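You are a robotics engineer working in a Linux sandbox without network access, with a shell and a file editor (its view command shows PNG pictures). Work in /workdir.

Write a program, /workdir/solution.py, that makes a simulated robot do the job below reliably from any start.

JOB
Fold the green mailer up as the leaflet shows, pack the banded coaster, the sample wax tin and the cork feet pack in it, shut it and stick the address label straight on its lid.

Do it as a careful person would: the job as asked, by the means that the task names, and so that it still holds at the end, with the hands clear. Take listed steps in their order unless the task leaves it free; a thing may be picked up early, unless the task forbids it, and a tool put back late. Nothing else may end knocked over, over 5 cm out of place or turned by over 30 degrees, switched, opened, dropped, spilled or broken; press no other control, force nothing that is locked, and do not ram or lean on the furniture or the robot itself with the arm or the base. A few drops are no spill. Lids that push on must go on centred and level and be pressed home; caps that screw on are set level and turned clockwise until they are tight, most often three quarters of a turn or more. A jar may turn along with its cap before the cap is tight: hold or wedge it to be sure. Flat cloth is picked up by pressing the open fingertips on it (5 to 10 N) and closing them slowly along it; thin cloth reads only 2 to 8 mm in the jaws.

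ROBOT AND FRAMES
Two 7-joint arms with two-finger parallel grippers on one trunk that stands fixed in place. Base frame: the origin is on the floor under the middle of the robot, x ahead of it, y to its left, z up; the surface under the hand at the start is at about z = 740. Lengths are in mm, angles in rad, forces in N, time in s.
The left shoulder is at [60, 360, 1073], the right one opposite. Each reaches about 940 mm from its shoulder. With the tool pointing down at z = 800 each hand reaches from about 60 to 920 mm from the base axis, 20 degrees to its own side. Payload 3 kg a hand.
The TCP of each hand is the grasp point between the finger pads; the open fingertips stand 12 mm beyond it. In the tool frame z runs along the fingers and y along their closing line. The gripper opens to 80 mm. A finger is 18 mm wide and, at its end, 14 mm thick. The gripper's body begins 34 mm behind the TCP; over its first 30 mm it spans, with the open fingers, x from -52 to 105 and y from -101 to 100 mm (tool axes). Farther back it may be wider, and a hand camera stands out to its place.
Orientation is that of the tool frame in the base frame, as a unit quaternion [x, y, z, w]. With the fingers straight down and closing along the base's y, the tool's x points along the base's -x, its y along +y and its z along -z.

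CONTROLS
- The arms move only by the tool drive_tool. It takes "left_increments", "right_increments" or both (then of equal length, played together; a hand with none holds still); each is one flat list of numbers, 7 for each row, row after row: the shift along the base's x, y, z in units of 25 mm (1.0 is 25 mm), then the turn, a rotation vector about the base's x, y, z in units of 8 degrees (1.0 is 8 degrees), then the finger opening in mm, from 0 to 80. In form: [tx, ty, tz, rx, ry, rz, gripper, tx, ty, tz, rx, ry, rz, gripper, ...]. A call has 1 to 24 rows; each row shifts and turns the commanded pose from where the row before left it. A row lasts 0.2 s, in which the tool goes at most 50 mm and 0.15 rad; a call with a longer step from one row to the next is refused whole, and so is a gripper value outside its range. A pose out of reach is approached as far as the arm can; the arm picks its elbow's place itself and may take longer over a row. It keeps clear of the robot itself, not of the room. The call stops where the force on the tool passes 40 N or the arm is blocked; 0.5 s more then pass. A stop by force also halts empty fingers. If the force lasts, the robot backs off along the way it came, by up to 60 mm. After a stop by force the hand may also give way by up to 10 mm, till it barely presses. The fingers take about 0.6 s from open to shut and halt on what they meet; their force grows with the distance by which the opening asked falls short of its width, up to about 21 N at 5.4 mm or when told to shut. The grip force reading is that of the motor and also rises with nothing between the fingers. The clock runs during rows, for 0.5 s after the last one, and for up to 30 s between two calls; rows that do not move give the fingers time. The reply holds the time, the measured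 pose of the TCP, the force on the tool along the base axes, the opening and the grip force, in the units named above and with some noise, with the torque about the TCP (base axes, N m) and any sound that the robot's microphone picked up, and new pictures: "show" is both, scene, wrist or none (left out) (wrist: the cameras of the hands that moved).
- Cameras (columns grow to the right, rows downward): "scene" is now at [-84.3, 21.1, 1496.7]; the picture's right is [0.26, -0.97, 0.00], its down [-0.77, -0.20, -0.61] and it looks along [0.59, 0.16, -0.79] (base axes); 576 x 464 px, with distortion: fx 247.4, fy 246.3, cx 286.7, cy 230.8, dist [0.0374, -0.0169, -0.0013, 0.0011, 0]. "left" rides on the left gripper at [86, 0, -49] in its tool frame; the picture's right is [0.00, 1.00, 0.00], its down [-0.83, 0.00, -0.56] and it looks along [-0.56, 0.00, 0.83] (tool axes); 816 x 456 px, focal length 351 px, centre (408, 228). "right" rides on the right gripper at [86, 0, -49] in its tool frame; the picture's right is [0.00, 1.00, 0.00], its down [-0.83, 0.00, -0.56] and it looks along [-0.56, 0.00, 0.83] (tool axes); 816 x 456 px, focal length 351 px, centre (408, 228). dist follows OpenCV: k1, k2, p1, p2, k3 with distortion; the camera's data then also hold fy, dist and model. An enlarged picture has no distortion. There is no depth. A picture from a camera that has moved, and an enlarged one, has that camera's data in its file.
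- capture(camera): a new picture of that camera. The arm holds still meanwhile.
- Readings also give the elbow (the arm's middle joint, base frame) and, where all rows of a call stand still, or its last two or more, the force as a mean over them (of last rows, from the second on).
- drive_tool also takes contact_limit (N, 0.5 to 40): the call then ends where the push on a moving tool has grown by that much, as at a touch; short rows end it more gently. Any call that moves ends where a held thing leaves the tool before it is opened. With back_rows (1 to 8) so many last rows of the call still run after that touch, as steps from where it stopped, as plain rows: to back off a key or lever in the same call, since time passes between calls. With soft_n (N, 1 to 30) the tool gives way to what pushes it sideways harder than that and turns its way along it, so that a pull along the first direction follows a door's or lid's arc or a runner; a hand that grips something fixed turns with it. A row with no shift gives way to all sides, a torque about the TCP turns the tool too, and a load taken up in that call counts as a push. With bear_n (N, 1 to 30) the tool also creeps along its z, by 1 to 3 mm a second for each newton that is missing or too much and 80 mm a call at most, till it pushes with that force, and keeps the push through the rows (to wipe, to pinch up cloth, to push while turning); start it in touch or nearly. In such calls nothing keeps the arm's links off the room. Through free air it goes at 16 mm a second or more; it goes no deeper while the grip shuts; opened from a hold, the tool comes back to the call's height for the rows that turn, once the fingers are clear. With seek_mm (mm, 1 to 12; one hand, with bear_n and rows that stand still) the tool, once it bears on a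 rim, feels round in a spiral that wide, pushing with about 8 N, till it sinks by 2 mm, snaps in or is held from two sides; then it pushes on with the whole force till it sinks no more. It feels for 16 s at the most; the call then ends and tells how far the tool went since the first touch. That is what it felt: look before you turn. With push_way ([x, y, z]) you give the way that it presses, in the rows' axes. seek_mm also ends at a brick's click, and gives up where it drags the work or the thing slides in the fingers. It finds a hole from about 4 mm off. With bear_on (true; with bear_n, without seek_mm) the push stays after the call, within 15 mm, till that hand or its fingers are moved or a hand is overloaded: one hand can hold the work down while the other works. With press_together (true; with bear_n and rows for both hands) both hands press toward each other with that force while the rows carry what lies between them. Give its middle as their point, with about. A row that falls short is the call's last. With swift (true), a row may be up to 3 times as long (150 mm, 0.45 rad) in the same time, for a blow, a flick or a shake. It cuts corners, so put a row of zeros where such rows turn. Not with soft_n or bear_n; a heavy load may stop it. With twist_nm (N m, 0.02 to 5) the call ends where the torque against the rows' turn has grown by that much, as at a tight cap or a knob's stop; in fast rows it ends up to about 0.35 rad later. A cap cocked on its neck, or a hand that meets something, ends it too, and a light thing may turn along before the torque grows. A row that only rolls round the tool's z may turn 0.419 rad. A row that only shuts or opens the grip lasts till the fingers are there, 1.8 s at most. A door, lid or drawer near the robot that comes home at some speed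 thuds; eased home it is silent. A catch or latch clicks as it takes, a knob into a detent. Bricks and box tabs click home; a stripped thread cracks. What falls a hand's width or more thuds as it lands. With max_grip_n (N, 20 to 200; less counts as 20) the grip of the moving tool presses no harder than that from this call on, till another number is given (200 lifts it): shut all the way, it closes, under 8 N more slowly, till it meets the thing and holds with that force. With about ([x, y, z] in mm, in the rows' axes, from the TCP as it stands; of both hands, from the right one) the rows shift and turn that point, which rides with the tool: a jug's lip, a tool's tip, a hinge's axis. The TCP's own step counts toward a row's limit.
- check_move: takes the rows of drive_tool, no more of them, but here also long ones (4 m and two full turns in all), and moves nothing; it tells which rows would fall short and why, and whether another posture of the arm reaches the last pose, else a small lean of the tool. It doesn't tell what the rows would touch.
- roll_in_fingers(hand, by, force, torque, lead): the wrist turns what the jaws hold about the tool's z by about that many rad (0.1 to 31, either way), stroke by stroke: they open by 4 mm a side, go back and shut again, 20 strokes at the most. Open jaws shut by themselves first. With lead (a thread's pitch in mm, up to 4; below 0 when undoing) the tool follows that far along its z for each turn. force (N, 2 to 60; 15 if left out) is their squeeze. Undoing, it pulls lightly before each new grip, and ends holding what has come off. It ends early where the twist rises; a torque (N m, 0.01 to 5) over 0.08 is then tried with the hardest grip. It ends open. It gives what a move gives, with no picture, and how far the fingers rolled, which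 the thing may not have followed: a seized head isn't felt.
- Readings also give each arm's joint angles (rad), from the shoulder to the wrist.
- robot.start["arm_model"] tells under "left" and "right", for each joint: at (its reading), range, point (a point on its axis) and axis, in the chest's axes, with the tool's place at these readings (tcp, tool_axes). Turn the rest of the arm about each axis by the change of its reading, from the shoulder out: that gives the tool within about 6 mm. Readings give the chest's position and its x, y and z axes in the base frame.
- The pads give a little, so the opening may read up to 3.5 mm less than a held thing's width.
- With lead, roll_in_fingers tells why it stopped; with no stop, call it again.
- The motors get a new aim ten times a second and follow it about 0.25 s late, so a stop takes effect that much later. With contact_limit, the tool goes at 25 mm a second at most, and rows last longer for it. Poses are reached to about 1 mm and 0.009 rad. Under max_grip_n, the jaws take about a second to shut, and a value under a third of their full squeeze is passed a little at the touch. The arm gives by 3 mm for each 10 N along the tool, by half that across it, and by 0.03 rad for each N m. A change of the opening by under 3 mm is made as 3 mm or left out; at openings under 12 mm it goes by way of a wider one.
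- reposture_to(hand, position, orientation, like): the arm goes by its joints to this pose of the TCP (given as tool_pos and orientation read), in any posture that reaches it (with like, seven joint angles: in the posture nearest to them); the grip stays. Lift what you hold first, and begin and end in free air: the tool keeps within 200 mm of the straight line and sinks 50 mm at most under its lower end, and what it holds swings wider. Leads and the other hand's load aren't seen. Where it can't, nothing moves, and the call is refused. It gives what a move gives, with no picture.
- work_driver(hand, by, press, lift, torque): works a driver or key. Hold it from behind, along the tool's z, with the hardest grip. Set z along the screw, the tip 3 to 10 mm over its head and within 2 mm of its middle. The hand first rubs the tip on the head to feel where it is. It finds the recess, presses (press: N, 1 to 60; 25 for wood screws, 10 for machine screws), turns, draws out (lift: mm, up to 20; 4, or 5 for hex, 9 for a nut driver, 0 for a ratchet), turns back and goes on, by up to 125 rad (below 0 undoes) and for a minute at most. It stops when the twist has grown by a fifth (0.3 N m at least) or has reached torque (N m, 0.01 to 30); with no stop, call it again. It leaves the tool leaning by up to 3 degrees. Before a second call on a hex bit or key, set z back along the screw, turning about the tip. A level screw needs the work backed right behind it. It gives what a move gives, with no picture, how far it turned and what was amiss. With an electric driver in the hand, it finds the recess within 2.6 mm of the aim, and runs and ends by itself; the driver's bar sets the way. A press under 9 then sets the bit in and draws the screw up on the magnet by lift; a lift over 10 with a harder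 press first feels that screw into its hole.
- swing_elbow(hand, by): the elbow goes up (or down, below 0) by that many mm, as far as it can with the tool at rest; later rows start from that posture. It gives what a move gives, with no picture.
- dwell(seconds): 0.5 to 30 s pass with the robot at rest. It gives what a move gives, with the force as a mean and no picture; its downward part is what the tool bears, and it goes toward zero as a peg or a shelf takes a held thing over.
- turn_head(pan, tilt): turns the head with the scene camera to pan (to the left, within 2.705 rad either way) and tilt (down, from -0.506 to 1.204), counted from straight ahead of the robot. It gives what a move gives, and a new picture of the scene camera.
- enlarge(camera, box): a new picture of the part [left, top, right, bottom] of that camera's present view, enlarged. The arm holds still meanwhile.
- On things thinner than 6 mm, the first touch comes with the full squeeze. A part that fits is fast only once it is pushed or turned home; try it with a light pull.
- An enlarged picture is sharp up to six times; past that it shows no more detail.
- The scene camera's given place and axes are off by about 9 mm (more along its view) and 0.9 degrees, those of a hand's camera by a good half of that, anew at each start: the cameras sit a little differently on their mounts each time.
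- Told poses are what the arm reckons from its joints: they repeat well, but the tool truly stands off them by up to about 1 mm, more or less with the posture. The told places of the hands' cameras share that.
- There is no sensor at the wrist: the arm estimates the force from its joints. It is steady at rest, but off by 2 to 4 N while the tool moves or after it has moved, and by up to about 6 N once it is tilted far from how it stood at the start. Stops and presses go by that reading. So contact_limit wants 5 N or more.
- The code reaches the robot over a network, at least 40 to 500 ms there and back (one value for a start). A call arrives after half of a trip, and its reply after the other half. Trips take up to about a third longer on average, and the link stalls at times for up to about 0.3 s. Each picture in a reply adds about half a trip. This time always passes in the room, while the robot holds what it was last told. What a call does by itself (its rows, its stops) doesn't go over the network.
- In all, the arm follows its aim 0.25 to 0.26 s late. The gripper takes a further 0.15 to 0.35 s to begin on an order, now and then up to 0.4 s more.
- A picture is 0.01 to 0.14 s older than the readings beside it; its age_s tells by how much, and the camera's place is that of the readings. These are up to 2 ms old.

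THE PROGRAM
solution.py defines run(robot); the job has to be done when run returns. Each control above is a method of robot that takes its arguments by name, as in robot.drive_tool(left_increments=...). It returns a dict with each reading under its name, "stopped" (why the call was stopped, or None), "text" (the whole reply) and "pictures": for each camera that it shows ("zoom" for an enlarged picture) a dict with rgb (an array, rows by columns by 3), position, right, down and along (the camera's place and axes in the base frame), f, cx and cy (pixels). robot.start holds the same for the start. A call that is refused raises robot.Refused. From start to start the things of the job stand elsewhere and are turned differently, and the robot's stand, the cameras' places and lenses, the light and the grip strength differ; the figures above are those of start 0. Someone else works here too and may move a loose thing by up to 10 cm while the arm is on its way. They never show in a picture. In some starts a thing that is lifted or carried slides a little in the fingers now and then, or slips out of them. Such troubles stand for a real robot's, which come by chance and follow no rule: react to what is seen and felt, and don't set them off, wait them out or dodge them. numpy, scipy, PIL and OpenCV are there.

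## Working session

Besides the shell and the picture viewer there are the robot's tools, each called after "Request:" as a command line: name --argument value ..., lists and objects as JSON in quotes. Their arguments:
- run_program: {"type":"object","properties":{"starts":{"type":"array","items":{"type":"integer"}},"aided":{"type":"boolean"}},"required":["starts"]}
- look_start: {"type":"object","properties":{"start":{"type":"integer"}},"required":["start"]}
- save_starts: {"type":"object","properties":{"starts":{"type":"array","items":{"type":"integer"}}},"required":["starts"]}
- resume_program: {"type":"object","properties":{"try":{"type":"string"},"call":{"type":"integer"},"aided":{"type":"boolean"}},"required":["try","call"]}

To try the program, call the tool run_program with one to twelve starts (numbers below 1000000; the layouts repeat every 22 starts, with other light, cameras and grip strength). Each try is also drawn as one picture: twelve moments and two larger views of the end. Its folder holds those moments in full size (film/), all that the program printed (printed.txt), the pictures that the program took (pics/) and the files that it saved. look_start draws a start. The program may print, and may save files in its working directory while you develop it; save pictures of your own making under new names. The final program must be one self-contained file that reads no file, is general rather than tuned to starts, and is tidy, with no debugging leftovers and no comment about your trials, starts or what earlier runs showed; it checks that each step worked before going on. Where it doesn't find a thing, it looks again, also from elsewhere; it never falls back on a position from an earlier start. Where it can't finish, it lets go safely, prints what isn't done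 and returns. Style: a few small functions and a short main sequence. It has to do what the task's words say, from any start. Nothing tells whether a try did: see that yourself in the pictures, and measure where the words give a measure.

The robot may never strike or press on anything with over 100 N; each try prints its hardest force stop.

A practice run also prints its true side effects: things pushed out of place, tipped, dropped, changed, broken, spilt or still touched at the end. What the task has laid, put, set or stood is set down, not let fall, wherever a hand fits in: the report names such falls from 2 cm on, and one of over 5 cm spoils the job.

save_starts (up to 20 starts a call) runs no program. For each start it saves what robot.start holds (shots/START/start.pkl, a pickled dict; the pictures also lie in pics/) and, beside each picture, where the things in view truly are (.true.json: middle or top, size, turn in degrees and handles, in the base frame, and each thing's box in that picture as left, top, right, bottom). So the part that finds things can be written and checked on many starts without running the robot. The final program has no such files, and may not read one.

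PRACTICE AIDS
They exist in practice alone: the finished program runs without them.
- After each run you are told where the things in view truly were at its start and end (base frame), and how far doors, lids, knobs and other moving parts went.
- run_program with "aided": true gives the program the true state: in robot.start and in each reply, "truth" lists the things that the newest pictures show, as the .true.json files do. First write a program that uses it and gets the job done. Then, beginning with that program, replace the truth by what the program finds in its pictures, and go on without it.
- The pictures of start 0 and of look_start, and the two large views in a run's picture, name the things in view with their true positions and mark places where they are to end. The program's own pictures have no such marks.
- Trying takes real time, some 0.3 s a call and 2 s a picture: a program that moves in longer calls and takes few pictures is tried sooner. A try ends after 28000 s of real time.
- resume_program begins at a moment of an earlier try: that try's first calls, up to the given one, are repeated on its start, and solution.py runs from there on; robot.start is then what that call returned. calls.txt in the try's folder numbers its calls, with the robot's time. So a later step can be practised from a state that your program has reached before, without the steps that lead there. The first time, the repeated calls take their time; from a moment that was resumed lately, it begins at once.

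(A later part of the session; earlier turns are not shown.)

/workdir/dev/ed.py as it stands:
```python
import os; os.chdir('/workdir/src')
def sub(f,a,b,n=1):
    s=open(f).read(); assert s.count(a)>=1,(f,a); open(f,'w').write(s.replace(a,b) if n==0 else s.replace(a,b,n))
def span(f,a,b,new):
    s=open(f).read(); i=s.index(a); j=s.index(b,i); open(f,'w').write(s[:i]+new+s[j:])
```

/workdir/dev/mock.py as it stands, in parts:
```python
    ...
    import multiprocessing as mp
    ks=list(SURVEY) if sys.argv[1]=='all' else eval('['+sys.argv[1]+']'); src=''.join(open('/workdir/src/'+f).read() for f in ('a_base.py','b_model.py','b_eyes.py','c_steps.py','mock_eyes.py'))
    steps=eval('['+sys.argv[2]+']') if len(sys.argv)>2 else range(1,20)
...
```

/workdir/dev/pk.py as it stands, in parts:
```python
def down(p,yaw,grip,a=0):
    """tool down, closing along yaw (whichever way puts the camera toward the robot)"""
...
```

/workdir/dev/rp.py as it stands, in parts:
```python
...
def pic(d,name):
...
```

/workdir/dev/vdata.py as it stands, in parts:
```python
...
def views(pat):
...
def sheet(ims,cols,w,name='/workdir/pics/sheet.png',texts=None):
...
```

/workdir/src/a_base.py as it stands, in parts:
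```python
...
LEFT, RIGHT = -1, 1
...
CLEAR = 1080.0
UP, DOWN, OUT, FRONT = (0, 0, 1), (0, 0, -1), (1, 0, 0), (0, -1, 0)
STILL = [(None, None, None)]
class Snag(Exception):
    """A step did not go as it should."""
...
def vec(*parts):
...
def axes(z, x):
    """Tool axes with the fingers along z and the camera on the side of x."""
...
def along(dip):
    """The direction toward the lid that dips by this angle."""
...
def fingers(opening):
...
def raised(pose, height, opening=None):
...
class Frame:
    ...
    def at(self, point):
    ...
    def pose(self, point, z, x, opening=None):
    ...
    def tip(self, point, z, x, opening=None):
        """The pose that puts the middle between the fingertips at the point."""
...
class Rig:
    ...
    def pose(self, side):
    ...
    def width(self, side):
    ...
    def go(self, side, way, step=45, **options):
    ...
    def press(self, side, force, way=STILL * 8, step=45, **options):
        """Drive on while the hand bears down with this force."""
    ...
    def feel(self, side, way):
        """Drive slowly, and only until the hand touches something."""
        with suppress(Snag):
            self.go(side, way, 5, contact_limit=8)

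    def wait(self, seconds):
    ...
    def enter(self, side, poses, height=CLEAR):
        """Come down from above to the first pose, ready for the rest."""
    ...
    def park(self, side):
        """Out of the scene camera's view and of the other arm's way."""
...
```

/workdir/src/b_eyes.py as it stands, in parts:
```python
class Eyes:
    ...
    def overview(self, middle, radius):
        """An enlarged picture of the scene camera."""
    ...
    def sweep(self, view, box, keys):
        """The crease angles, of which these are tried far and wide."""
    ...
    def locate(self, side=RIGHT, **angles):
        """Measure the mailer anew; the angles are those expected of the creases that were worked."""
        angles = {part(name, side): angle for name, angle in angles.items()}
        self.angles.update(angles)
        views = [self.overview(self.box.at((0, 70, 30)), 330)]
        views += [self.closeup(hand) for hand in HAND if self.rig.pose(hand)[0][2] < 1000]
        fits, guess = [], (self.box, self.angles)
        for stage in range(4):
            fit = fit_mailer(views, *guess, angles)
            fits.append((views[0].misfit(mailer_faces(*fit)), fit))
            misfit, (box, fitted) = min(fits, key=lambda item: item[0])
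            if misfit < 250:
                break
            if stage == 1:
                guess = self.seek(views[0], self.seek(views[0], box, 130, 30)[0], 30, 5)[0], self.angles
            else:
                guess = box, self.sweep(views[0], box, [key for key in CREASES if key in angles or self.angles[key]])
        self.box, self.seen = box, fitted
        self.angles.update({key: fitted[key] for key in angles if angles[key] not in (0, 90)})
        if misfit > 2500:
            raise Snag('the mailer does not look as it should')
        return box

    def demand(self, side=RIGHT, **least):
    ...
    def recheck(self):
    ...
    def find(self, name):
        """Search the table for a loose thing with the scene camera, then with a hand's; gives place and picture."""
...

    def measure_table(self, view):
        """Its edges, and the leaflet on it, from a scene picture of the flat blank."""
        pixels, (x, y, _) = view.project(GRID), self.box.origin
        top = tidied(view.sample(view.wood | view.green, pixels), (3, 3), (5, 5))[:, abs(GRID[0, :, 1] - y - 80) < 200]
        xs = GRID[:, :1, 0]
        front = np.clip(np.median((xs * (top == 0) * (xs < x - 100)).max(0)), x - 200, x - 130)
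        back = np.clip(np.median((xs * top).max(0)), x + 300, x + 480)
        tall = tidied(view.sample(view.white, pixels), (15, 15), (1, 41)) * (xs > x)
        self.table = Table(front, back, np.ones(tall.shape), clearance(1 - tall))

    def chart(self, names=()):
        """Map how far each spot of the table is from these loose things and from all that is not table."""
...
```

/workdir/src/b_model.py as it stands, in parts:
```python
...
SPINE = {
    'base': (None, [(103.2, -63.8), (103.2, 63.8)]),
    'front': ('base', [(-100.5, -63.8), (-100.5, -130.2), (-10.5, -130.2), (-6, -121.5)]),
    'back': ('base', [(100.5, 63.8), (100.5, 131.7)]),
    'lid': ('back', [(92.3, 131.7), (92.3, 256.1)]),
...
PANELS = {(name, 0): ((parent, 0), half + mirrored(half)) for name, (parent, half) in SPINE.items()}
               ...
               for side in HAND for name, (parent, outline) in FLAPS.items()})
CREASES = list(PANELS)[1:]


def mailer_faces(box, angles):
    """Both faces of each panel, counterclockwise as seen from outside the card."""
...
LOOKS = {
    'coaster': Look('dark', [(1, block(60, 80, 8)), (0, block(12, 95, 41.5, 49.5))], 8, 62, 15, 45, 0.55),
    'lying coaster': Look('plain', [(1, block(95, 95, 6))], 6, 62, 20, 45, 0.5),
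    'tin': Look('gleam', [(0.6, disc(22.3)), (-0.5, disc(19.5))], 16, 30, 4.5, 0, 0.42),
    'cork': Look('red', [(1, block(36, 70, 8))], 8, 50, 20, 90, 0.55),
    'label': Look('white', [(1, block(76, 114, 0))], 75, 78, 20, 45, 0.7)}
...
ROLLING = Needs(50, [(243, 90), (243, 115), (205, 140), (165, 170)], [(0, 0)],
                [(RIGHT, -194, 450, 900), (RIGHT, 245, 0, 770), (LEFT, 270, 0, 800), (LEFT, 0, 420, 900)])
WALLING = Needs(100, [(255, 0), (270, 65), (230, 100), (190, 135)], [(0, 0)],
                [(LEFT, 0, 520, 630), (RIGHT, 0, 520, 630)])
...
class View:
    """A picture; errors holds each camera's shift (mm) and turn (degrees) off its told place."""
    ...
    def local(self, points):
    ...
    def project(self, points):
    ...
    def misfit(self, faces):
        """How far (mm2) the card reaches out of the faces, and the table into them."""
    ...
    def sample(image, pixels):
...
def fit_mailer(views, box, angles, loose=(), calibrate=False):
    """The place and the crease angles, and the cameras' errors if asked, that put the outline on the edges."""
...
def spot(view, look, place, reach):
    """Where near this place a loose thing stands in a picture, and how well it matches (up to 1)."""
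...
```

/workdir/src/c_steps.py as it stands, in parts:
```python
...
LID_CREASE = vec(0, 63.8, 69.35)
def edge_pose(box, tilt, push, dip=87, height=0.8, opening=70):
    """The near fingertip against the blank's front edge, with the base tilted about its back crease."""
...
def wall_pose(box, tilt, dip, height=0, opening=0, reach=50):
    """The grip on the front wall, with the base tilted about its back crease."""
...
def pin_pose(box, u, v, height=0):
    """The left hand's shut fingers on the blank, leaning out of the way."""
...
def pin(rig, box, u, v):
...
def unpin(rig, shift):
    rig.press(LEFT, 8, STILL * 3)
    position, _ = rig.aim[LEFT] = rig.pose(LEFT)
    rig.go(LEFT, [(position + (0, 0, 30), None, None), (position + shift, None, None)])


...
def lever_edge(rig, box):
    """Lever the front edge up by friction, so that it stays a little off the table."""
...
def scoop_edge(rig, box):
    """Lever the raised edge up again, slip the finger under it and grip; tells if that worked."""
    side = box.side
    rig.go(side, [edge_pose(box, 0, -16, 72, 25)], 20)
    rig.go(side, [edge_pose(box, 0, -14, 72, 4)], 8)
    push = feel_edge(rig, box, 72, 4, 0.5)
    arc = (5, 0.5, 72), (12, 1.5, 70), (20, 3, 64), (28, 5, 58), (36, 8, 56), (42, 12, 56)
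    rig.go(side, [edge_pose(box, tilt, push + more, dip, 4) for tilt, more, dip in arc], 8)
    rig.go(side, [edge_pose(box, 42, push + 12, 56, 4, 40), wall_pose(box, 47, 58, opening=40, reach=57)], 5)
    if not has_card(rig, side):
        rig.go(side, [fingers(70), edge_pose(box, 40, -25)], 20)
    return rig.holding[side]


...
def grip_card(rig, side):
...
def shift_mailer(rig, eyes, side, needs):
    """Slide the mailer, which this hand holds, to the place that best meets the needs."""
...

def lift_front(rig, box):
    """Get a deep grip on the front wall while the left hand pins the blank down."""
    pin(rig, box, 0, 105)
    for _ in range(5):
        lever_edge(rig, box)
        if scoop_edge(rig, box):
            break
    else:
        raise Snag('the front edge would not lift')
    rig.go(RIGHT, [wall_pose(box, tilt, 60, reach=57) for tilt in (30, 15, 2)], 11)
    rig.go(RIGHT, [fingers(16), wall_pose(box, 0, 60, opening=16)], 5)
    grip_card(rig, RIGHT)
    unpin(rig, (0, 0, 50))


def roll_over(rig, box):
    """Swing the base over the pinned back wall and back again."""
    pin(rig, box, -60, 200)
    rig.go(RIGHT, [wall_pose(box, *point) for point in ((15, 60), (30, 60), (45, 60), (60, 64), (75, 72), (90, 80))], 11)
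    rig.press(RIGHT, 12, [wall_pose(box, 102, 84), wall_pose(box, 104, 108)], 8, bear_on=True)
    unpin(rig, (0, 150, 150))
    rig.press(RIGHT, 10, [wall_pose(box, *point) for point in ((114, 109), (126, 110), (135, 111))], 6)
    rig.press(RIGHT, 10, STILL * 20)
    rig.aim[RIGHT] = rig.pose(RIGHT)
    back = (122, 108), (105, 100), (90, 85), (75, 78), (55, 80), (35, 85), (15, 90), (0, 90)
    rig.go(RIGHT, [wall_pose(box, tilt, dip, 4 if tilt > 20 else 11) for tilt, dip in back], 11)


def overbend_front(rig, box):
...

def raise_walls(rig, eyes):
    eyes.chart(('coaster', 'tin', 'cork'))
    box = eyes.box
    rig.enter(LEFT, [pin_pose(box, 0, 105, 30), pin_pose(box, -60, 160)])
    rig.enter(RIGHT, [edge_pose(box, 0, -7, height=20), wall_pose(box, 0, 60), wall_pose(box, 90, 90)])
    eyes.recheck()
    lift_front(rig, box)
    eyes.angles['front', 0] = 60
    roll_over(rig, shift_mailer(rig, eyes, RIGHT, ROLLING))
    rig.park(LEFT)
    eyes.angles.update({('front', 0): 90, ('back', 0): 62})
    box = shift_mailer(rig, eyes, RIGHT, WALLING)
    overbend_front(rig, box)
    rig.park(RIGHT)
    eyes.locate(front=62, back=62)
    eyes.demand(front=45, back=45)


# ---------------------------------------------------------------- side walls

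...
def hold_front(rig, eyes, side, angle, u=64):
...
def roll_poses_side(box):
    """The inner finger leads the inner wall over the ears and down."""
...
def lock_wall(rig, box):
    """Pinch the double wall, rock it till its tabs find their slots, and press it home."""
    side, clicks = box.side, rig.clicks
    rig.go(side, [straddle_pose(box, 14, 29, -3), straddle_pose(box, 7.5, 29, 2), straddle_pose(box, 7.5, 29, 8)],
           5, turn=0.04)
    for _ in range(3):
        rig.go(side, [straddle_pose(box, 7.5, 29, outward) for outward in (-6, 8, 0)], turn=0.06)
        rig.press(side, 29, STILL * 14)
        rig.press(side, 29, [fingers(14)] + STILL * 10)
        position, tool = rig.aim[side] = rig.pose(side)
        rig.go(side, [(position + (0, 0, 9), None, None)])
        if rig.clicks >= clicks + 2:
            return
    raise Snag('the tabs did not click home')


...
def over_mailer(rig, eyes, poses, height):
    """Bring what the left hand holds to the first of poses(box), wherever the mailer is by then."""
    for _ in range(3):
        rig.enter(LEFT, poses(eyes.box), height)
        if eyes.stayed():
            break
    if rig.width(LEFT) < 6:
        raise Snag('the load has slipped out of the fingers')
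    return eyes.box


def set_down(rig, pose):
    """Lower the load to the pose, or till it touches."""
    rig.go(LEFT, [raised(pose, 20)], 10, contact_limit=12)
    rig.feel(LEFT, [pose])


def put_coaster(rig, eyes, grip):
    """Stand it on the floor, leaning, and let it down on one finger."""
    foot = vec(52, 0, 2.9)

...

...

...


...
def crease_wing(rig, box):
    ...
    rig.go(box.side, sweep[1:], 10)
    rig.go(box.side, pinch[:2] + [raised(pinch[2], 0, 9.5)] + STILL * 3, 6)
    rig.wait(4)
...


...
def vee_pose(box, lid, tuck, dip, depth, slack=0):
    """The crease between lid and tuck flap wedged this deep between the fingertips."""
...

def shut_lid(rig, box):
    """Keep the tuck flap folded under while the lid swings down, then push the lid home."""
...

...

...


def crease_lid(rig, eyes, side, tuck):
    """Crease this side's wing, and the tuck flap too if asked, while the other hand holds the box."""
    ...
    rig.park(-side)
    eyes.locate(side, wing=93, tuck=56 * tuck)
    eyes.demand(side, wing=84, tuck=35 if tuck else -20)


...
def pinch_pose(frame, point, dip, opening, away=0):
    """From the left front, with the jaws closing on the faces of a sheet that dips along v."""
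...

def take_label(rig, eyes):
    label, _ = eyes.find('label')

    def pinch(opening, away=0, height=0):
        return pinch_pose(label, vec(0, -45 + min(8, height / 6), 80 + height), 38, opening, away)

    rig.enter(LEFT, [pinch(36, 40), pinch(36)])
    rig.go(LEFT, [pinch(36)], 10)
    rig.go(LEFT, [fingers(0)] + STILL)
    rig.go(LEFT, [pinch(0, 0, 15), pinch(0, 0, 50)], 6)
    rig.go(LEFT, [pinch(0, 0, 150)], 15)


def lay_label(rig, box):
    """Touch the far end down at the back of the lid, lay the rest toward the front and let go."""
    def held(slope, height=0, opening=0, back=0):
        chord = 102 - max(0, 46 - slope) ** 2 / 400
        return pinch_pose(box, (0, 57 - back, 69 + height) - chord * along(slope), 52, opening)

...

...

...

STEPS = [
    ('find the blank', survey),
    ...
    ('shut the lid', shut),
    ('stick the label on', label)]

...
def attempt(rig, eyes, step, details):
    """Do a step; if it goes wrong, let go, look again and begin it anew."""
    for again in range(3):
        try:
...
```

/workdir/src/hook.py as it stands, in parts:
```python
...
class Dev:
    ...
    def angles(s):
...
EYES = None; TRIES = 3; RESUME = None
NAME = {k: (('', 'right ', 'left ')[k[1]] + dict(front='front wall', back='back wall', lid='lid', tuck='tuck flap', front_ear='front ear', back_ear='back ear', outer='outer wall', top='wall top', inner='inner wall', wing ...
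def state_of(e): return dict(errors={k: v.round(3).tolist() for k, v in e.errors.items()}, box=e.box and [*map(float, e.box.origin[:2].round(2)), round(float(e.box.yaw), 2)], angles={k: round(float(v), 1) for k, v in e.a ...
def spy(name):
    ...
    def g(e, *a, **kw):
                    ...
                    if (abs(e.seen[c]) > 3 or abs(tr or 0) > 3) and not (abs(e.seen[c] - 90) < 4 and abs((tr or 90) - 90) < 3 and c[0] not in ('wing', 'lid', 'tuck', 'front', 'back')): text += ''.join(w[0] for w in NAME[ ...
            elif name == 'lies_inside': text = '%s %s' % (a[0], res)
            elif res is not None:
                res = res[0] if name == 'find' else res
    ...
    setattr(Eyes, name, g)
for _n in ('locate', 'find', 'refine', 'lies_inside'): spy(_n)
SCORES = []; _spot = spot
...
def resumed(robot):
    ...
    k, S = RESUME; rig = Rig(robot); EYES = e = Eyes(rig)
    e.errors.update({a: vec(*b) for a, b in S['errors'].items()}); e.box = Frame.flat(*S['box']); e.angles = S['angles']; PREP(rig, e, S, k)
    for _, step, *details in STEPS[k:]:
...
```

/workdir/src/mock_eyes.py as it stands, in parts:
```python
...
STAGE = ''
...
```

View /workdir/pics/sheet.png

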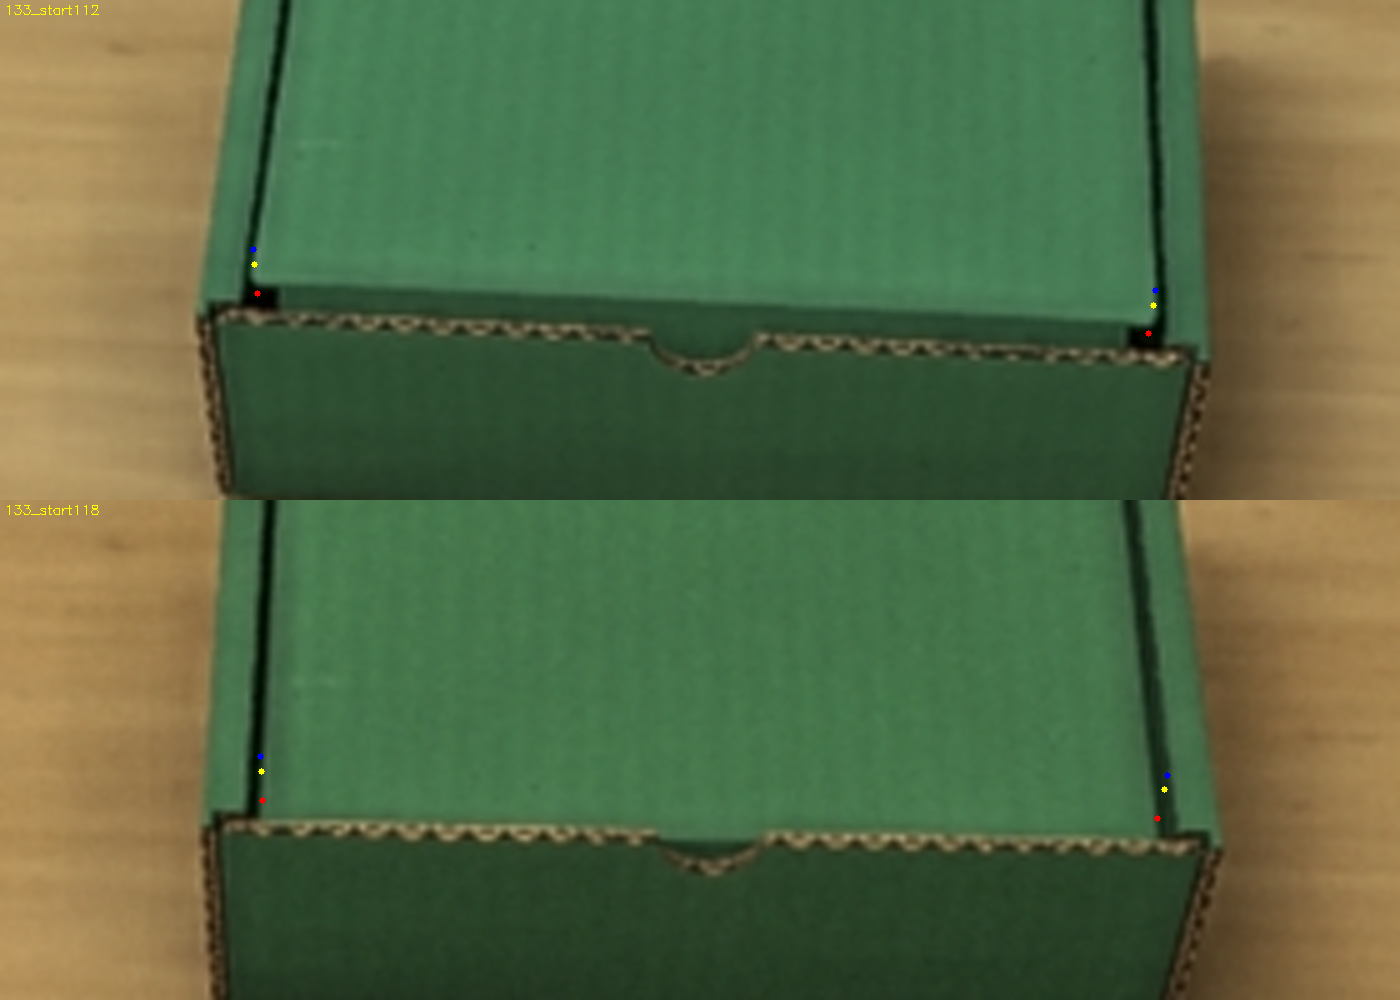

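```bash
cd /workdir; grep -E '^(@|#|SNAG)' runs/133_start111/log.txt | cut -f1 | awk -F' ' '{n=substr($1,2)+0; if ((n>=329&&n<=356)||$1=="SNAG") print}' | cut -c1-220; echo; grep -E '^(@|#|SNAG|~)' runs/133_start119/log.txt | cut -f1 | awk -F' ' '{n=substr($1,2)+0; if ((n>=96&&n<=134)||$1=="SNAG") print}' | cut -c1-170; grep -hE 'prepare_side locate' runs/133*/log.txt runs/130*/log.txt | grep BE | cut -f1 | sed -E 's/.*mis/mis/' | cut -c1-100
```

```text
@331 pack/pick find cork [504.  430.8] -146 err [ 1.  -1.2] -2.0 score [0.76]
@334 pack/pick refine cork [505.7 433.7] -144 err [-20.3  -3.3] 3.0 score [0.8]
#337 NOTE pack/pick:7 ["stopped in row 6 (left hand): the force on the tool changed by as much as was asked; the commanded pose now lies on the row's line, as far along as the tool got"]
#337 pack/pick:7 | BW=89 LIW=89 LOW=90 LWT=90 | [459, 30, 741] -90.0 0 L [0 0 0] 55.9 R [2 2 2] 36.2 
SNAG 340 a move was stopped: stopped in row 6 (left hand): the force on the tool changed by as much as was asked; the commanded pose now lies on the row's line, as far along as the tool got | BW=89 LIW=89 LOW=90 LWT=90 |
@345  locate at [459.47, 30.11, -89.86] err [-0.1  0.5  0.1] mis 0 FW=88 BW=89  
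@346 pack/pick find cork [565.3 444.7] -152 err [ 1.3 -0.3] 0.5 score [0.77]
@349 pack/pick refine cork [564.6 446. ] -154 err [0.6 1. ] -0.5 score [0.8]

~96 raise_walls/shift_mailer:4  L [-1  2  1] 0.0 R [-1  0  1] 2.5 
~97 raise_walls/overbend_front:1  L [-1  2  1] 0.0 R [0 0 1] 2.5 
~98 raise_walls/overbend_front:2  L [1 1 0] 0.0 R [0 1 6] 2.5 
~99 raise_walls/overbend_front:3  L [1 0 2] 0.0 R [2 1 0] 56.0 
~100 raise_walls/overbend_front:5  L [0 2 1] 0.0 R [1 2 0] 56.0 
~101 raise_walls:13  L [0 0 1] 0.0 R [1 0 0] 56.0 
~102 raise_walls:13  L [-1  0  0] 0.0 R [0 1 0] 56.0 
@102 raise_walls locate at [454.19, 25.59, -90.58] err [ 0.4 -1.8  0.4] mis 0 FW=57 BW=63  
~104 prepare_side/hold_front:2  L [-1  1  2] 0.0 R [0 1 0] 56.0 
~105 prepare_side/hold_front:2  L [0 0 0] 0.0 R [1 1 1] 50.0 
@105 prepare_side/hold_front locate at [454.51, 25.61, -90.64] err [ 0.5 -1.6  0.1] mis 0 FW68(56) BW64  
~108 prepare_side/hold_front:4  L [-1  2  0] 0.0 R [0 0 0] 50.0 
~109 prepare_side/hold_front:5  L [-1  1  1] 0.0 R [1 1 4] 2.5 
@109 prepare_side locate at [454.48, 24.98, -90.66] err [ 0.6 -0.5 -0.2] mis 0 FW78 BW64  
~112 prepare_side/tip_up:1  L [-1  3  0] 0.0 R [-1  1  0] 2.8 
~113 prepare_side/crease_ears:14  L [ 1 -1  0] 0.0 R [-1  0  0] 2.8 
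~114 prepare_side/crease_ears:14  L [ 1  1 -1] 0.0 R [-1  0  0] 2.8 
~115 prepare_side/crease_ears:15  L [-1  1  0] 0.0 R [0 1 0] 2.8 
~117 prepare_side/crease_ears:15  L [0 1 1] 0.0 R [-1  0  0] 2.8 
~118 prepare_side/crease_ears:16  L [0 1 2] 0.0 R [0 1 0] 2.8 
~119 prepare_side/crease_ears:17  L [-1  1  1] 0.0 R [ 1  0 -1] 2.8 
~121 prepare_side/crease_ears:17  L [-1  0  0] 0.0 R [ 2  1 -1] 2.8 
~122 prepare_side:10  L [0 1 1] 0.0 R [2 1 0] 2.8 
~123 prepare_side:11  L [0 1 0] 0.0 R [1 0 4] 2.5 
~124 prepare_side:12  L [0 0 0] 0.0 R [1 2 2] 2.5 
~125 prepare_side/free_front:1  L [-1  0  0] 0.0 R [0 1 0] 36.0 
~126 prepare_side/free_front:2  L [0 1 0] 0.0 R [1 0 0] 36.0 
~127 prepare_side:14  L [0 1 0] 0.0 R [ 0  1 -1] 36.0 
~128 prepare_side:15  L [0 1 2] 0.0 R [1 1 0] 36.0 
~129 prepare_side:15  L [-2  2  2] 0.0 R [0 0 0] 36.0 
@129 prepare_side locate at [458.91, 26.09, -90.23] err [ 0.9 -0.1 -0.2] mis 307 FW=59 BW=63 LBE=39  
SNAG 131 the back ear is not folded far enough |  | [459, 27, 742] -90.0 0 L [-2  2  2] 0.0 R [0 0 0] 36.0
~133 let_go:13  L [-2  2  2] 0.0 R [0 0 0] 36.0 
~134 let_go:13  L [-1  2  2] 0.0 R [0 0 0] 36.0 
@134  locate at [458.64, 26.61, -90.27] err [ 0.4 -0.4 -0.3] mis 50 FW=59 BW=61 LBE=27  
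mis 307 FW=59 BW=63 LBE=39  
mis 26 FW77 BW62(59) LBE=27  
```

```bash
cd /workdir/dev; ls ../runs/132_start90/pics | tail -14; cat > /tmp/t7.py <<'E'
import sys,os; sys.path.insert(0,'/workdir/dev')
from reg import *
ims=[];tx=[]
for d in sorted(glob.glob('/workdir/runs/132_*')):
    f=sorted(glob.glob(d+'/pics/*left.png'))[-1]; p=pic(d,os.path.basename(f)[:-4]); 
    if 'f' not in p: print(p.keys())
    v=View(p,'left',dict(left=np.zeros(6)))
    T=np.column_stack([-0.83*v.axes[:,1]-0.56*v.axes[:,2],v.axes[:,0],-0.56*v.axes[:,1]+0.83*v.axes[:,2]]); pos=v.position-T@(86,0,-49)
    spots=pos+np.dstack(np.meshgrid(np.arange(-44,1,4),0,np.arange(30,71,5))).reshape(1,-1,3)*0 if 0 else pos+np.mgrid[-40:-9:10,0:1,40:61:10].reshape(3,1,-1).T@T.T
    px=v.project(spots); print(d[-2:],v.sample(v.white,px).mean().round(2),end='; ')
    im=p['rgb'].copy()
    for q in px.reshape(-1,2): cv2.circle(im,tuple(np.int32(q)),3,(255,0,0),-1)
    ims.append(im); tx.append(d[-2:])
sheet(ims[:6],3,500,texts=tx)
E
python3 /tmp/t7.py
```

```text
129_left.json
129_left.png
130_left.json
130_left.png
133_zoom.json
133_zoom.png
142_left.json
142_left.png
146_left.json
146_left.png
147_zoom.json
147_zoom.png
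151_scene.json
151_scene.png
88 0.0; 89 0.0; 90 0.0; 91 0.0; 92 0.0; 93 0.02; 94 0.0; 95 0.0; 96 0.0; 97 0.0; 98 1.0; 99 0.0; 
```

View /workdir/pics/sheet.png

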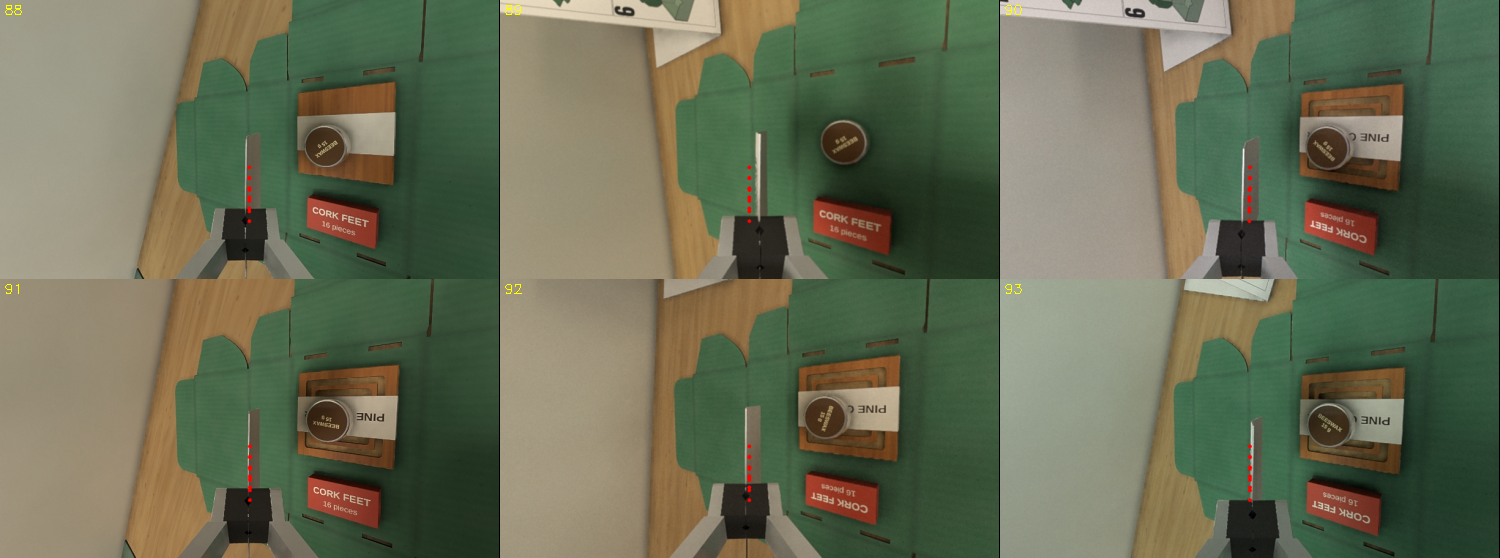

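```bash
cd /workdir; cp -r src src_bak4; PYTHONPATH=/workdir/dev python3 - <<'E'
from ed import *
M='b_model.py'; Y='b_eyes.py'; C='c_steps.py'; A='a_base.py'
# base may be tilted about its back crease
sub(M,"""    'base': (None, [(103.2, -63.8), (103.2, 63.8)]),""","""    'base': (None, [(-103.2, 63.8), (-103.2, -63.8)]),""")
sub(M,"""    'back': ('base', [(100.5""","""    'back': (None, [(100.5""")
sub(M,"CREASES = list(PANELS)[1:]\n","")
for f in (M,Y): sub(f,'CREASES','PANELS',0)
sub('hook.py','CREASES','PANELS',0); sub('hook.py',"dict(front='front wall'","dict(base='base', front='front wall'")
sub('hook.py',"e.angles = S['angles']","e.angles = {**e.angles, **S['angles']}; e.seen = dict(e.angles)")
sub(Y,"""                guess = box, self.sweep(views[0], box, [key for key in PANELS if key in angles or self.angles[key]])
""","""                keys = [key for key in PANELS if stage or key in angles or self.angles[key]]
                guess = box, self.sweep(views[0], box, keys)
""")
sub(Y,"""        for stage in range(4):
            fit = fit_mailer(views, *guess, angles)
            fits.append((views[0].misfit(mailer_faces(*fit)), fit))
            misfit, (box, fitted) = min(fits, key=lambda item: item[0])
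            if misfit < 250:
""","""        for stage in range(4):
            fit = fit_mailer(views, *guess, angles)
            fits.append((views[0].misfit(mailer_faces(*fit)), fit))
            misfit, (box, fitted) = min(fits, key=lambda item: item[0])
            if misfit < 250 or stage == 3:
""")
sub(Y,"""    def measure_table(self, view):""","""    def label_at(self, place):
        \"\"\"The label's place relative to this one, if the scene camera sees it there.\"\"\"
        look = LOOKS['label']
        found, score = spot(self.overview(place.at((0, 0, look.height)), 160), look._replace(swing=27), place, 30)
        return (*place.local(found.origin)[:2], found.yaw - place.yaw) if score > look.least - 0.1 else None

    def measure_table(self, view):""")
sub(C,"""    rig.press(LEFT, 8, STILL * 3)
    position""","""    with suppress(Snag):
        rig.press(LEFT, 8, STILL * 3)
    position""")
span(C,"def lift_front(rig, box):","def roll_over",'''def lift_front(rig, box, tilt, dip):
    """Get a deep grip on the front wall while the left hand pins the blank down."""
    pin(rig, box, 0, 105)
    if dip > 35:
        way = [wall_pose(box, tilt, dip, opening=50, reach=reach) for reach in (130, 55)]
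        rig.go(RIGHT, [(position, wall_pose(box, 0, max(60, dip))[1], 50) for position, _, _ in way], 20)
        grip_card(rig, RIGHT)
    else:
        tilt = 47
        for _ in range(5):
            lever_edge(rig, box)
            if scoop_edge(rig, box):
                break
        else:
            raise Snag('the front edge would not lift')
    rig.go(RIGHT, [wall_pose(box, share * tilt, 60, reach=57) for share in (0.64, 0.32, 0.04)], 11)
    rig.go(RIGHT, [fingers(16), wall_pose(box, 0, 60, opening=16)], 5)
    grip_card(rig, RIGHT)
    unpin(rig, (0, 0, 50))


''')
span(C,"def raise_walls(rig, eyes):","# ---------------------------------------------------------------- side walls",'''def raise_back(rig, eyes):
    box, tilt = eyes.box, eyes.seen['base', 0]
    rig.enter(LEFT, [pin_pose(box, 0, 105, 30), pin_pose(box, -60, 160)])
    rig.enter(RIGHT, [edge_pose(box, 0, -7, height=150), edge_pose(box, 0, -7, height=20), wall_pose(box, 0, 60),
                      wall_pose(box, 90, 90)])
    eyes.recheck()
    lift_front(rig, box, tilt, tilt + eyes.seen['front', 0])
    eyes.angles['front', 0] = 60
    roll_over(rig, shift_mailer(rig, eyes, RIGHT, ROLLING))
    rig.park(LEFT)


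def raise_walls(rig, eyes):
    eyes.chart(('coaster', 'tin', 'cork'))
    if eyes.seen['back', 0] < 30:
        raise_back(rig, eyes)
    else:
        hold_front(rig, eyes, RIGHT, 65, 45)
        rig.go(RIGHT, [wall_pose(eyes.box, 0, 90, 11)], 11)
    eyes.angles.update({('front', 0): 90, ('back', 0): 62})
    overbend_front(rig, shift_mailer(rig, eyes, RIGHT, WALLING))
    rig.park(RIGHT)
    eyes.locate(front=62, back=62)
    eyes.demand(front=45, back=45)


''')
sub(C,"""    side = box.side
    rig.go(side, roll_poses_side(box), 10)""","""    side, rig.clicks = box.side, 0
    rig.go(side, roll_poses_side(box), 10)""")
sub(C,"    side, clicks = box.side, rig.clicks\n","    side = box.side\n")
sub(C,"if rig.clicks >= clicks + 2:","if rig.clicks >= 2:")
sub(C,"foot = vec(52, 0, 2.9)","foot = vec(47, 5, 2.9)")
sub(C,"raised(pinch[2], 0, 9.5)","raised(pinch[2], 0, 12)")
sub(C,"eyes.locate(side, wing=93,","eyes.locate(side, wing=91,")
sub(C,"""            break
    if rig.width(LEFT) < 6:
        raise Snag('the load has slipped out of the fingers')
    return eyes.box
""","""            break
    return eyes.box
""")
sub(C,"""    \"\"\"Lower the load to the pose, or till it touches.\"\"\"
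""","""    \"\"\"Lower the load to the pose, or till it touches.\"\"\"
    if rig.width(LEFT) < 6:
        raise Snag('the load has slipped out of the fingers')
""")
span(C,"def shut_lid(rig, box):","def crease_lid",'''def swing_lid(rig, eyes, start):
    """Fold the tuck flap under and keep it so while the lid swings down from this angle."""
    box = eyes.box

    def over(shift, height, dip):
        point = LID_CREASE - (124.4 + height) * along(start) + shift * along(start - 90) + 37 * along(dip - 90)
        return box.tip(point, along(dip), OUT, 60)

    near = [over(-40, 55, start), over(-42, 20, start), over(-45, 0, start + 8)]
    swing = [vee_pose(box, start, 104, start + 20, 20, 6), vee_pose(box, start - 2, 114, start + 23, 27)]
    swing += [vee_pose(box, lid, 123, lid + 25, 31) for lid in np.linspace(start - 4, 21, 8)]
    rig.enter(RIGHT, near + swing)
    eyes.recheck()
    rig.go(RIGHT, near, 12)
    rig.go(RIGHT, swing, 8)
    rig.go(RIGHT, [push_pose(box, 21, 62, swing[-1][2]), push_pose(box, 19, 76, 50), push_pose(box, 17)], 5)


def push_pose(box, lid, dip=90, opening=60):
    """The rear fingertip on the lid."""
    point = LID_CREASE - 90 * along(lid) + 1.5 * along(lid - 90) - opening / 2 * along(dip - 90)
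    return box.tip(point, along(dip), OUT, opening)


def shut(rig, eyes):
    if eyes.seen['lid', 0] < 60:
        swing_lid(rig, eyes, min(90, 90 - eyes.seen['lid', 0]))
    else:
        rig.enter(RIGHT, [push_pose(eyes.box, 30), push_pose(eyes.box, 0)])
    rig.go(RIGHT, [push_pose(eyes.box, 1)], 4)
    rig.press(RIGHT, 12)
    gap = rig.pose(RIGHT)[0][2] - push_pose(eyes.box, 0)[0][2]
    rig.go(RIGHT, [push_pose(eyes.box, 30)], 6)
    rig.park(RIGHT)
    eyes.locate(lid=91, tuck=89)
    eyes.demand(lid=86, tuck=80)
    if gap > 0:
        raise Snag('the lid does not go home')


''')
span(C,"def take_label(rig, eyes):","def lay_label",'''def take_label(rig, eyes):
    """Pinch the end that stands out of the feeder and peel it off; gives the place where it was."""
    place, _ = eyes.find('label')

    def pinch(opening, away=0, height=0):
        return pinch_pose(place, vec(0, -45 + min(8, height / 6), 80 + height), 38, opening, away)

    rig.enter(LEFT, [pinch(36, 40), pinch(36)])
    if np.linalg.norm(eyes.label_at(place) or 0) > 6:
        raise Snag('the label has moved')
    rig.go(LEFT, [pinch(36)], 10)
    rig.go(LEFT, [fingers(0)] + STILL)
    rig.go(LEFT, [pinch(0, 0, 15), pinch(0, 0, 50)], 6)
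    rig.go(LEFT, [pinch(0, 0, 150)], 15)
    return place


''')
span(C,"def lay_label(rig, box):","STEPS = [",'''def label_pose(box, slope, height=0, opening=0, back=0):
    """The label's far end at the back of the lid, and its near end in the fingers."""
    chord = 102 - max(0, 46 - slope) ** 2 / 400
    return pinch_pose(box, (0, 57 - back, 69 + height) - chord * along(slope), 52, opening)


def lay_label(rig, box):
    """Touch the far end down, lay the rest toward the front and let go while the other hand holds it."""
    rig.go(LEFT, [label_pose(box, 59, 10)], 20)
    rig.go(LEFT, [label_pose(box, slope) for slope in (59, 54, 46, 36, 26, 18, 13)], 5)
    rig.enter(RIGHT, [box.tip((15, 40, 79), (-0.6, -0.3, -1), OUT, 0)])
    rig.press(RIGHT, 6, bear_on=True)
    rig.go(LEFT, [label_pose(box, 13, 0, 6), label_pose(box, 13, 5, 16)] + STILL + [label_pose(box, 13, 5, 16, 35)], 3)
    rig.park(LEFT)
    rig.park(RIGHT)


def stick_label(rig, eyes):
    if not eyes.label_at(eyes.box):
        feeder = take_label(rig, eyes)
        box = over_mailer(rig, eyes, lambda box: [label_pose(box, 59, 50), label_pose(box, 12)], CLEAR)
        if eyes.label_at(feeder):
            raise Snag('the label has stayed on the feeder')
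        lay_label(rig, box)
    if not eyes.label_at(eyes.locate()):
        raise Snag('the label is not on the lid')


def smooth_label(rig, eyes):
    def dab(v, height):
        return eyes.box.tip((0, v, 68 + height), DOWN, FRONT, 24)

    rig.enter(RIGHT, [dab(48, 10), dab(-48, 10)])
    for v in np.linspace(48, -48, 6):
        rig.go(RIGHT, [dab(v, 10), dab(v, 6)], 10)
        rig.press(RIGHT, 8)
        rig.aim[RIGHT] = rig.pose(RIGHT)
        rig.go(RIGHT, [dab(v, 14)], 10)
    rig.park(RIGHT)
    offset = eyes.label_at(eyes.locate())
    if not offset or abs(offset[1]) > 12 or abs(offset[2]) > 8:
        raise Snag('the label does not lie straight on the lid')


''')
sub(C,"""    ('stick the label on', label)]""","""    ('stick the label on', stick_label),
    ('press the label down', smooth_label)]""")
sub(C,"for again in range(3):","for again in range(4):")
sub('hook.py',"for _n in ('locate', 'find', 'refine', 'lies_inside')","for _n in ('locate', 'find', 'refine', 'lies_inside', 'label_at')")
sub('hook.py',"elif name == 'lies_inside': text = '%s %s' % (a[0], res)","elif name == 'lies_inside': text = '%s %s' % (a[0], res)\n            elif name == 'label_at': text = str(res and np.array(res))")
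E
cat src/mock_eyes.py | head -60; cat mock.sh
```

```text
import sys
RealEyes = Eyes
class Blind:
    def bareness(s, *a): return 1
class Eyes:
    crowding = RealEyes.crowding
    def __init__(s, rig):
        s.rig = rig; T = s.T = rig.robot.T; m = T['green mailer']; s.box = Frame.flat(*m['centre'][:2], m['yaw']); s.angles = dict.fromkeys(CREASES, 0)
        s.back = rig.robot.back; s.edge = np.clip(s.back - 556, m['centre'][0] - 200, m['centre'][0] - 130); s.chart()
    def locate(s, side=RIGHT, **a): s.angles.update({part(n, side): v for n, v in a.items()}); s.rig.robot.m.card = mailer_outline(s.box, s.angles, 14); return s.box
    def demand(s, *a, **k): pass
    def recheck(s): pass
    def stayed(s): return True
    def find(s, name):
        t = s.T[dict(coaster='coaster stand', tin='sample wax tin', cork='cork feet pack', label='address label')[name]]
        yaw = -90 if name == 'tin' else (t['yaw'] + 90 * (name == 'cork') + 180) % 180 - 180
        return Frame.flat(*t['centre'][:2], yaw), Blind()
    def chart(s, names=()):
        T = s.T; free = np.ones(GRID.shape[:2], np.uint8); tall = free * 0
        for n in ['mailer leaflet', 'label feeder', 'coaster stand'] + [dict(tin='sample wax tin', cork='cork feet pack')[x] for x in names if x != 'coaster']:
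            t = T[n]; L = Frame.flat(*t['centre'][:2], t['yaw']).local(GRID); a, b = t['size'][:2]
            if s.rig.robot.C: free[(np.hypot(L[..., 0], L[..., 1]) < 23) if 'tin' in n else (abs(L[..., 0]) < a / 2) & (abs(L[..., 1]) < b / 2)] = 0
            if 'leaf' in n: tall = 1 - free
        free[GRID[..., 0] > s.back] = 0
        s.table = Table(s.edge, s.back, clearance(free), clearance(1 - tall))
    def refine(s, name, place): return place
    def lies_inside(s, name): return True
class Tagged:
    def __init__(s, m): s.m = m
    def __getattr__(s, n):
        f = sys._getframe(1); out = []
        while f and f.f_code.co_name not in ('run', '_run', 'main'):
            if 'self' not in f.f_locals and 's' not in f.f_locals and f.f_code.co_name not in ('attempt', '<lambda>'): out.append((f.f_code.co_name, f.f_lineno - f.f_code.co_firstlineno))
            f = f.f_back
        w = out[::-1][:2]
        s.m.tag = STAGE + '/'.join(n for n, _ in w) + (':%d' % w[-1][1] if w else '')
        return getattr(s.m, n)
STAGE = ''
_bp = best_place
def best_place(*a):
    b = _bp(*a); NOTES.append('(%d,%d,%d)' % (*b.origin[:2], round(b.yaw))); return b
_bg = best_grip
def best_grip(rig, eyes, name, place, view):
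    g = _bg(rig, eyes, name, place, view); z = grip_poses(place, g)[1][1]
    if g.turn and name != 'tin' or z[2, 2] > -0.999: NOTES.append('%s t%d p%d r%d' % (name, g.turn, g.pitch, round(np.degrees(np.arcsin(abs(z[2, 1]))))))
    return g
def run(robot):
    global NOTES
    NOTES = robot.notes
    global STAGE
    rig = Rig(Tagged(robot)); let_go(rig); eyes = Eyes(rig)
    for k, (_, step, *d) in enumerate(STEPS):
        if k in robot.steps:
            if k in (6, 7, 8):
                for side in HAND: eyes.locate(side, front=89, back=89, **WALL)
            STAGE = '%d.' % k; step(rig, eyes, *d)
#!/bin/bash
# mock.sh layouts|all steps
OMP_NUM_THREADS=1 python3 /workdir/dev/mock.py "${1:-all}" $2 | sed -E 's/prepare_side\/?//g; s/raise_walls\/?//g; s/first_wall\/?//g; s/second_wall\/?//g; s/crease_/c_/g' | grep -v '^$'
```

```bash
cd /workdir; PYTHONPATH=/workdir/dev python3 - <<'E'
from ed import *
C='c_steps.py'
sub(C,"""    if np.linalg.norm(eyes.label_at(place) or 0) > 6:
        raise Snag('the label has moved')
""","")
sub(C,"""    rig.go(LEFT, [pinch(0, 0, 150)], 15)
    return place
""","""    rig.go(LEFT, [pinch(0, 0, 150)], 15)
""")
sub(C,"and peel it off; gives the place where it was.","and peel it off.")
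span(C,"        feeder = take_label(rig, eyes)","    if not eyes.label_at(eyes.locate())","""        take_label(rig, eyes)
        lay_label(rig, over_mailer(rig, eyes, lambda box: [label_pose(box, 59, 50), label_pose(box, 12)], CLEAR))
""")
sub('b_eyes.py','''    def label_at(self, place):
        """The label's place relative to this one, if the scene camera sees it there."""
        look = LOOKS['label']
        found, score = spot(self.overview(place.at((0, 0, look.height)), 160), look._replace(swing=27), place, 30)
        return (*place.local(found.origin)[:2], found.yaw - place.yaw) if score > look.least - 0.1 else None
''','''    def label_on_lid(self):
        """The label's u, v and turn, if it lies on the lid."""
        box, look = self.locate(), LOOKS['label']._replace(height=68, swing=27)
        found, score = spot(self.overview(box.at((0, 0, 68)), 160), look, box, 40)
        return (*box.local(found.origin)[:2], found.yaw - box.yaw) if score > look.least - 0.1 else None
''')
sub(C,"eyes.label_at(eyes.box)","eyes.label_on_lid()"); sub(C,"eyes.label_at(eyes.locate())","eyes.label_on_lid()",0)
sub('hook.py','label_at','label_on_lid',0)
sub('mock_eyes.py','CREASES','PANELS'); sub('mock_eyes.py',"s.back = rig.robot.back;","s.seen = dict(s.angles); s.n = 0; s.back = rig.robot.back;")
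sub('mock_eyes.py',"    def lies_inside","    def label_on_lid(s): s.n += 1; return (0, 0, 0) if s.n > 1 else None\n    def lies_inside")
sub('mock_eyes.py',"            STAGE = '%d.' % k","            if k == 11 and hasattr(robot, 'lid'): eyes.seen['lid', 0] = robot.lid\n            STAGE = '%d.' % k")
E
grep -n "steps" dev/mock.py | head; sed -n '/def spy/,/setattr/p' src/hook.py | head -3 >/dev/null; time ./mock.sh all 2>&1 | cut -c1-200 | head -70
```

```text
101:def one(k,src,steps):
102:    m=Mock(k if isinstance(k,int) else 2); ns={}; err=''; m.steps=steps; m.notes=[]
112:    ks=list(SURVEY) if sys.argv[1]=='all' else eval('['+sys.argv[1]+']'); src=''.join(open('/workdir/src/'+f).read() for f in ('a_base.py','b_model.py','b_eyes.py','c_steps.py','mock_eyes.py'))
113:    steps=eval('['+sys.argv[2]+']') if len(sys.argv)>2 else range(1,20)
115:        for r in P.starmap(one,[(k,src,steps) for k in ks]): print(r)
L0 (419,160,-96) (469,120,-99) coaster t0 p24 r0 3.hold_front:2> l:r 286; 3.c_ears:16> r:leaf/body 2; 3.c_ears:17> r:leaf/body 2; 3.free_front:2> l:r 284; 3.:15> l:r 285; 4.stand_walls:10> l:r 293; 6.
 % (a[0], res.origin[:2], res.yaw)
                   ^^^^^^^^^^^^^^^^^^^
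  File "solution.py", line 1338, in pack
    rig.go(box.side, pinch[:2] + [raised(pinch[2], 0, 9.5)] + STILL * 3, 6)
        ^^^^^^^^^^^^^^^^^^^^^^^^^^^^^^^^^^^^^
  File "solution.py", line 1299, in put_coaster
  File "solution.py", line 1276, in set_down
    away = lower[-1][0] - 10 * box.axes[:, 0], *lower[-1][1:]
        ^^^^^^^^^^^^^^^^^^^^^^^^^^^^^^^^^^^^^^^^^^^^^^^^^^^^^
Snag: the load has slipped out of the fingers
L1 (436,85,-96) (446,35,-96) coaster t0 p24 r0 3.c_ears:16> r:leaf/body 8; 3.c_ears:17> r:leaf/body 6
 % (a[0], res.origin[:2], res.yaw)
                   ^^^^^^^^^^^^^^^^^^^
  File "solution.py", line 1338, in pack
    rig.go(box.side, pinch[:2] + [raised(pinch[2], 0, 9.5)] + STILL * 3, 6)
        ^^^^^^^^^^^^^^^^^^^^^^^^^^^^^^^^^^^^^
  File "solution.py", line 1299, in put_coaster
  File "solution.py", line 1276, in set_down
    away = lower[-1][0] - 10 * box.axes[:, 0], *lower[-1][1:]
        ^^^^^^^^^^^^^^^^^^^^^^^^^^^^^^^^^^^^^^^^^^^^^^^^^^^^^
Snag: the load has slipped out of the fingers
L2 (446,44,-90) (476,34,-90) 
 % (a[0], res.origin[:2], res.yaw)
                   ^^^^^^^^^^^^^^^^^^^
  File "solution.py", line 1338, in pack
    rig.go(box.side, pinch[:2] + [raised(pinch[2], 0, 9.5)] + STILL * 3, 6)
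        ^^^^^^^^^^^^^^^^^^^^^^^^^^^^^^^^^^^^^
  File "solution.py", line 1299, in put_coaster
  File "solution.py", line 1276, in set_down
    away = lower[-1][0] - 10 * box.axes[:, 0], *lower[-1][1:]
        ^^^^^^^^^^^^^^^^^^^^^^^^^^^^^^^^^^^^^^^^^^^^^^^^^^^^^
Snag: the load has slipped out of the fingers
L3 (456,-66,-102) (506,-76,-90) 
 % (a[0], res.origin[:2], res.yaw)
                   ^^^^^^^^^^^^^^^^^^^
  File "solution.py", line 1338, in pack
    rig.go(box.side, pinch[:2] + [raised(pinch[2], 0, 9.5)] + STILL * 3, 6)
        ^^^^^^^^^^^^^^^^^^^^^^^^^^^^^^^^^^^^^
  File "solution.py", line 1299, in put_coaster
  File "solution.py", line 1276, in set_down
    away = lower[-1][0] - 10 * box.axes[:, 0], *lower[-1][1:]
        ^^^^^^^^^^^^^^^^^^^^^^^^^^^^^^^^^^^^^^^^^^^^^^^^^^^^^
Snag: the load has slipped out of the fingers
L4 (386,72,-90) (426,2,-90) 6.pack/pick:4> l:r 289; 6.pack/pick:6> l:r 288; 6.pack/pick:7> l:r 289; 6.pack/pick:13> l:r 289; 6.pack/pick:14> l:r 289; 6.pack/put_coaster:14> l:sink -164
 % (a[0], res.origin[:2], res.yaw)
                   ^^^^^^^^^^^^^^^^^^^
  File "solution.py", line 1338, in pack
    rig.go(box.side, pinch[:2] + [raised(pinch[2], 0, 9.5)] + STILL * 3, 6)
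        ^^^^^^^^^^^^^^^^^^^^^^^^^^^^^^^^^^^^^
  File "solution.py", line 1299, in put_coaster
  File "solution.py", line 1276, in set_down
    away = lower[-1][0] - 10 * box.axes[:, 0], *lower[-1][1:]
        ^^^^^^^^^^^^^^^^^^^^^^^^^^^^^^^^^^^^^^^^^^^^^^^^^^^^^
Snag: the load has slipped out of the fingers
L5 (414,-27,-102) (464,-57,-87) 1.raise_back:8> r:j2 0.00; 1.overbend_front:2> r:j2 0.00; 1.overbend_front:5> r:r 297
 % (a[0], res.origin[:2], res.yaw)
                   ^^^^^^^^^^^^^^^^^^^
  File "solution.py", line 1338, in pack
    rig.go(box.side, pinch[:2] + [raised(pinch[2], 0, 9.5)] + STILL * 3, 6)
        ^^^^^^^^^^^^^^^^^^^^^^^^^^^^^^^^^^^^^
  File "solution.py", line 1299, in put_coaster
  File "solution.py", line 1276, in set_down
    away = lower[-1][0] - 10 * box.axes[:, 0], *lower[-1][1:]
        ^^^^^^^^^^^^^^^^^^^^^^^^^^^^^^^^^^^^^^^^^^^^^^^^^^^^^
Snag: the load has slipped out of the fingers
L6 (426,77,-90) (426,-3,-93) 3.c_ears:17> r:leaf/body 9
 % (a[0], res.origin[:2], res.yaw)
                   ^^^^^^^^^^^^^^^^^^^
  File "solution.py", line 1338, in pack
real	1m36.777s
user	3m2.520s
sys	0m3.627s
```

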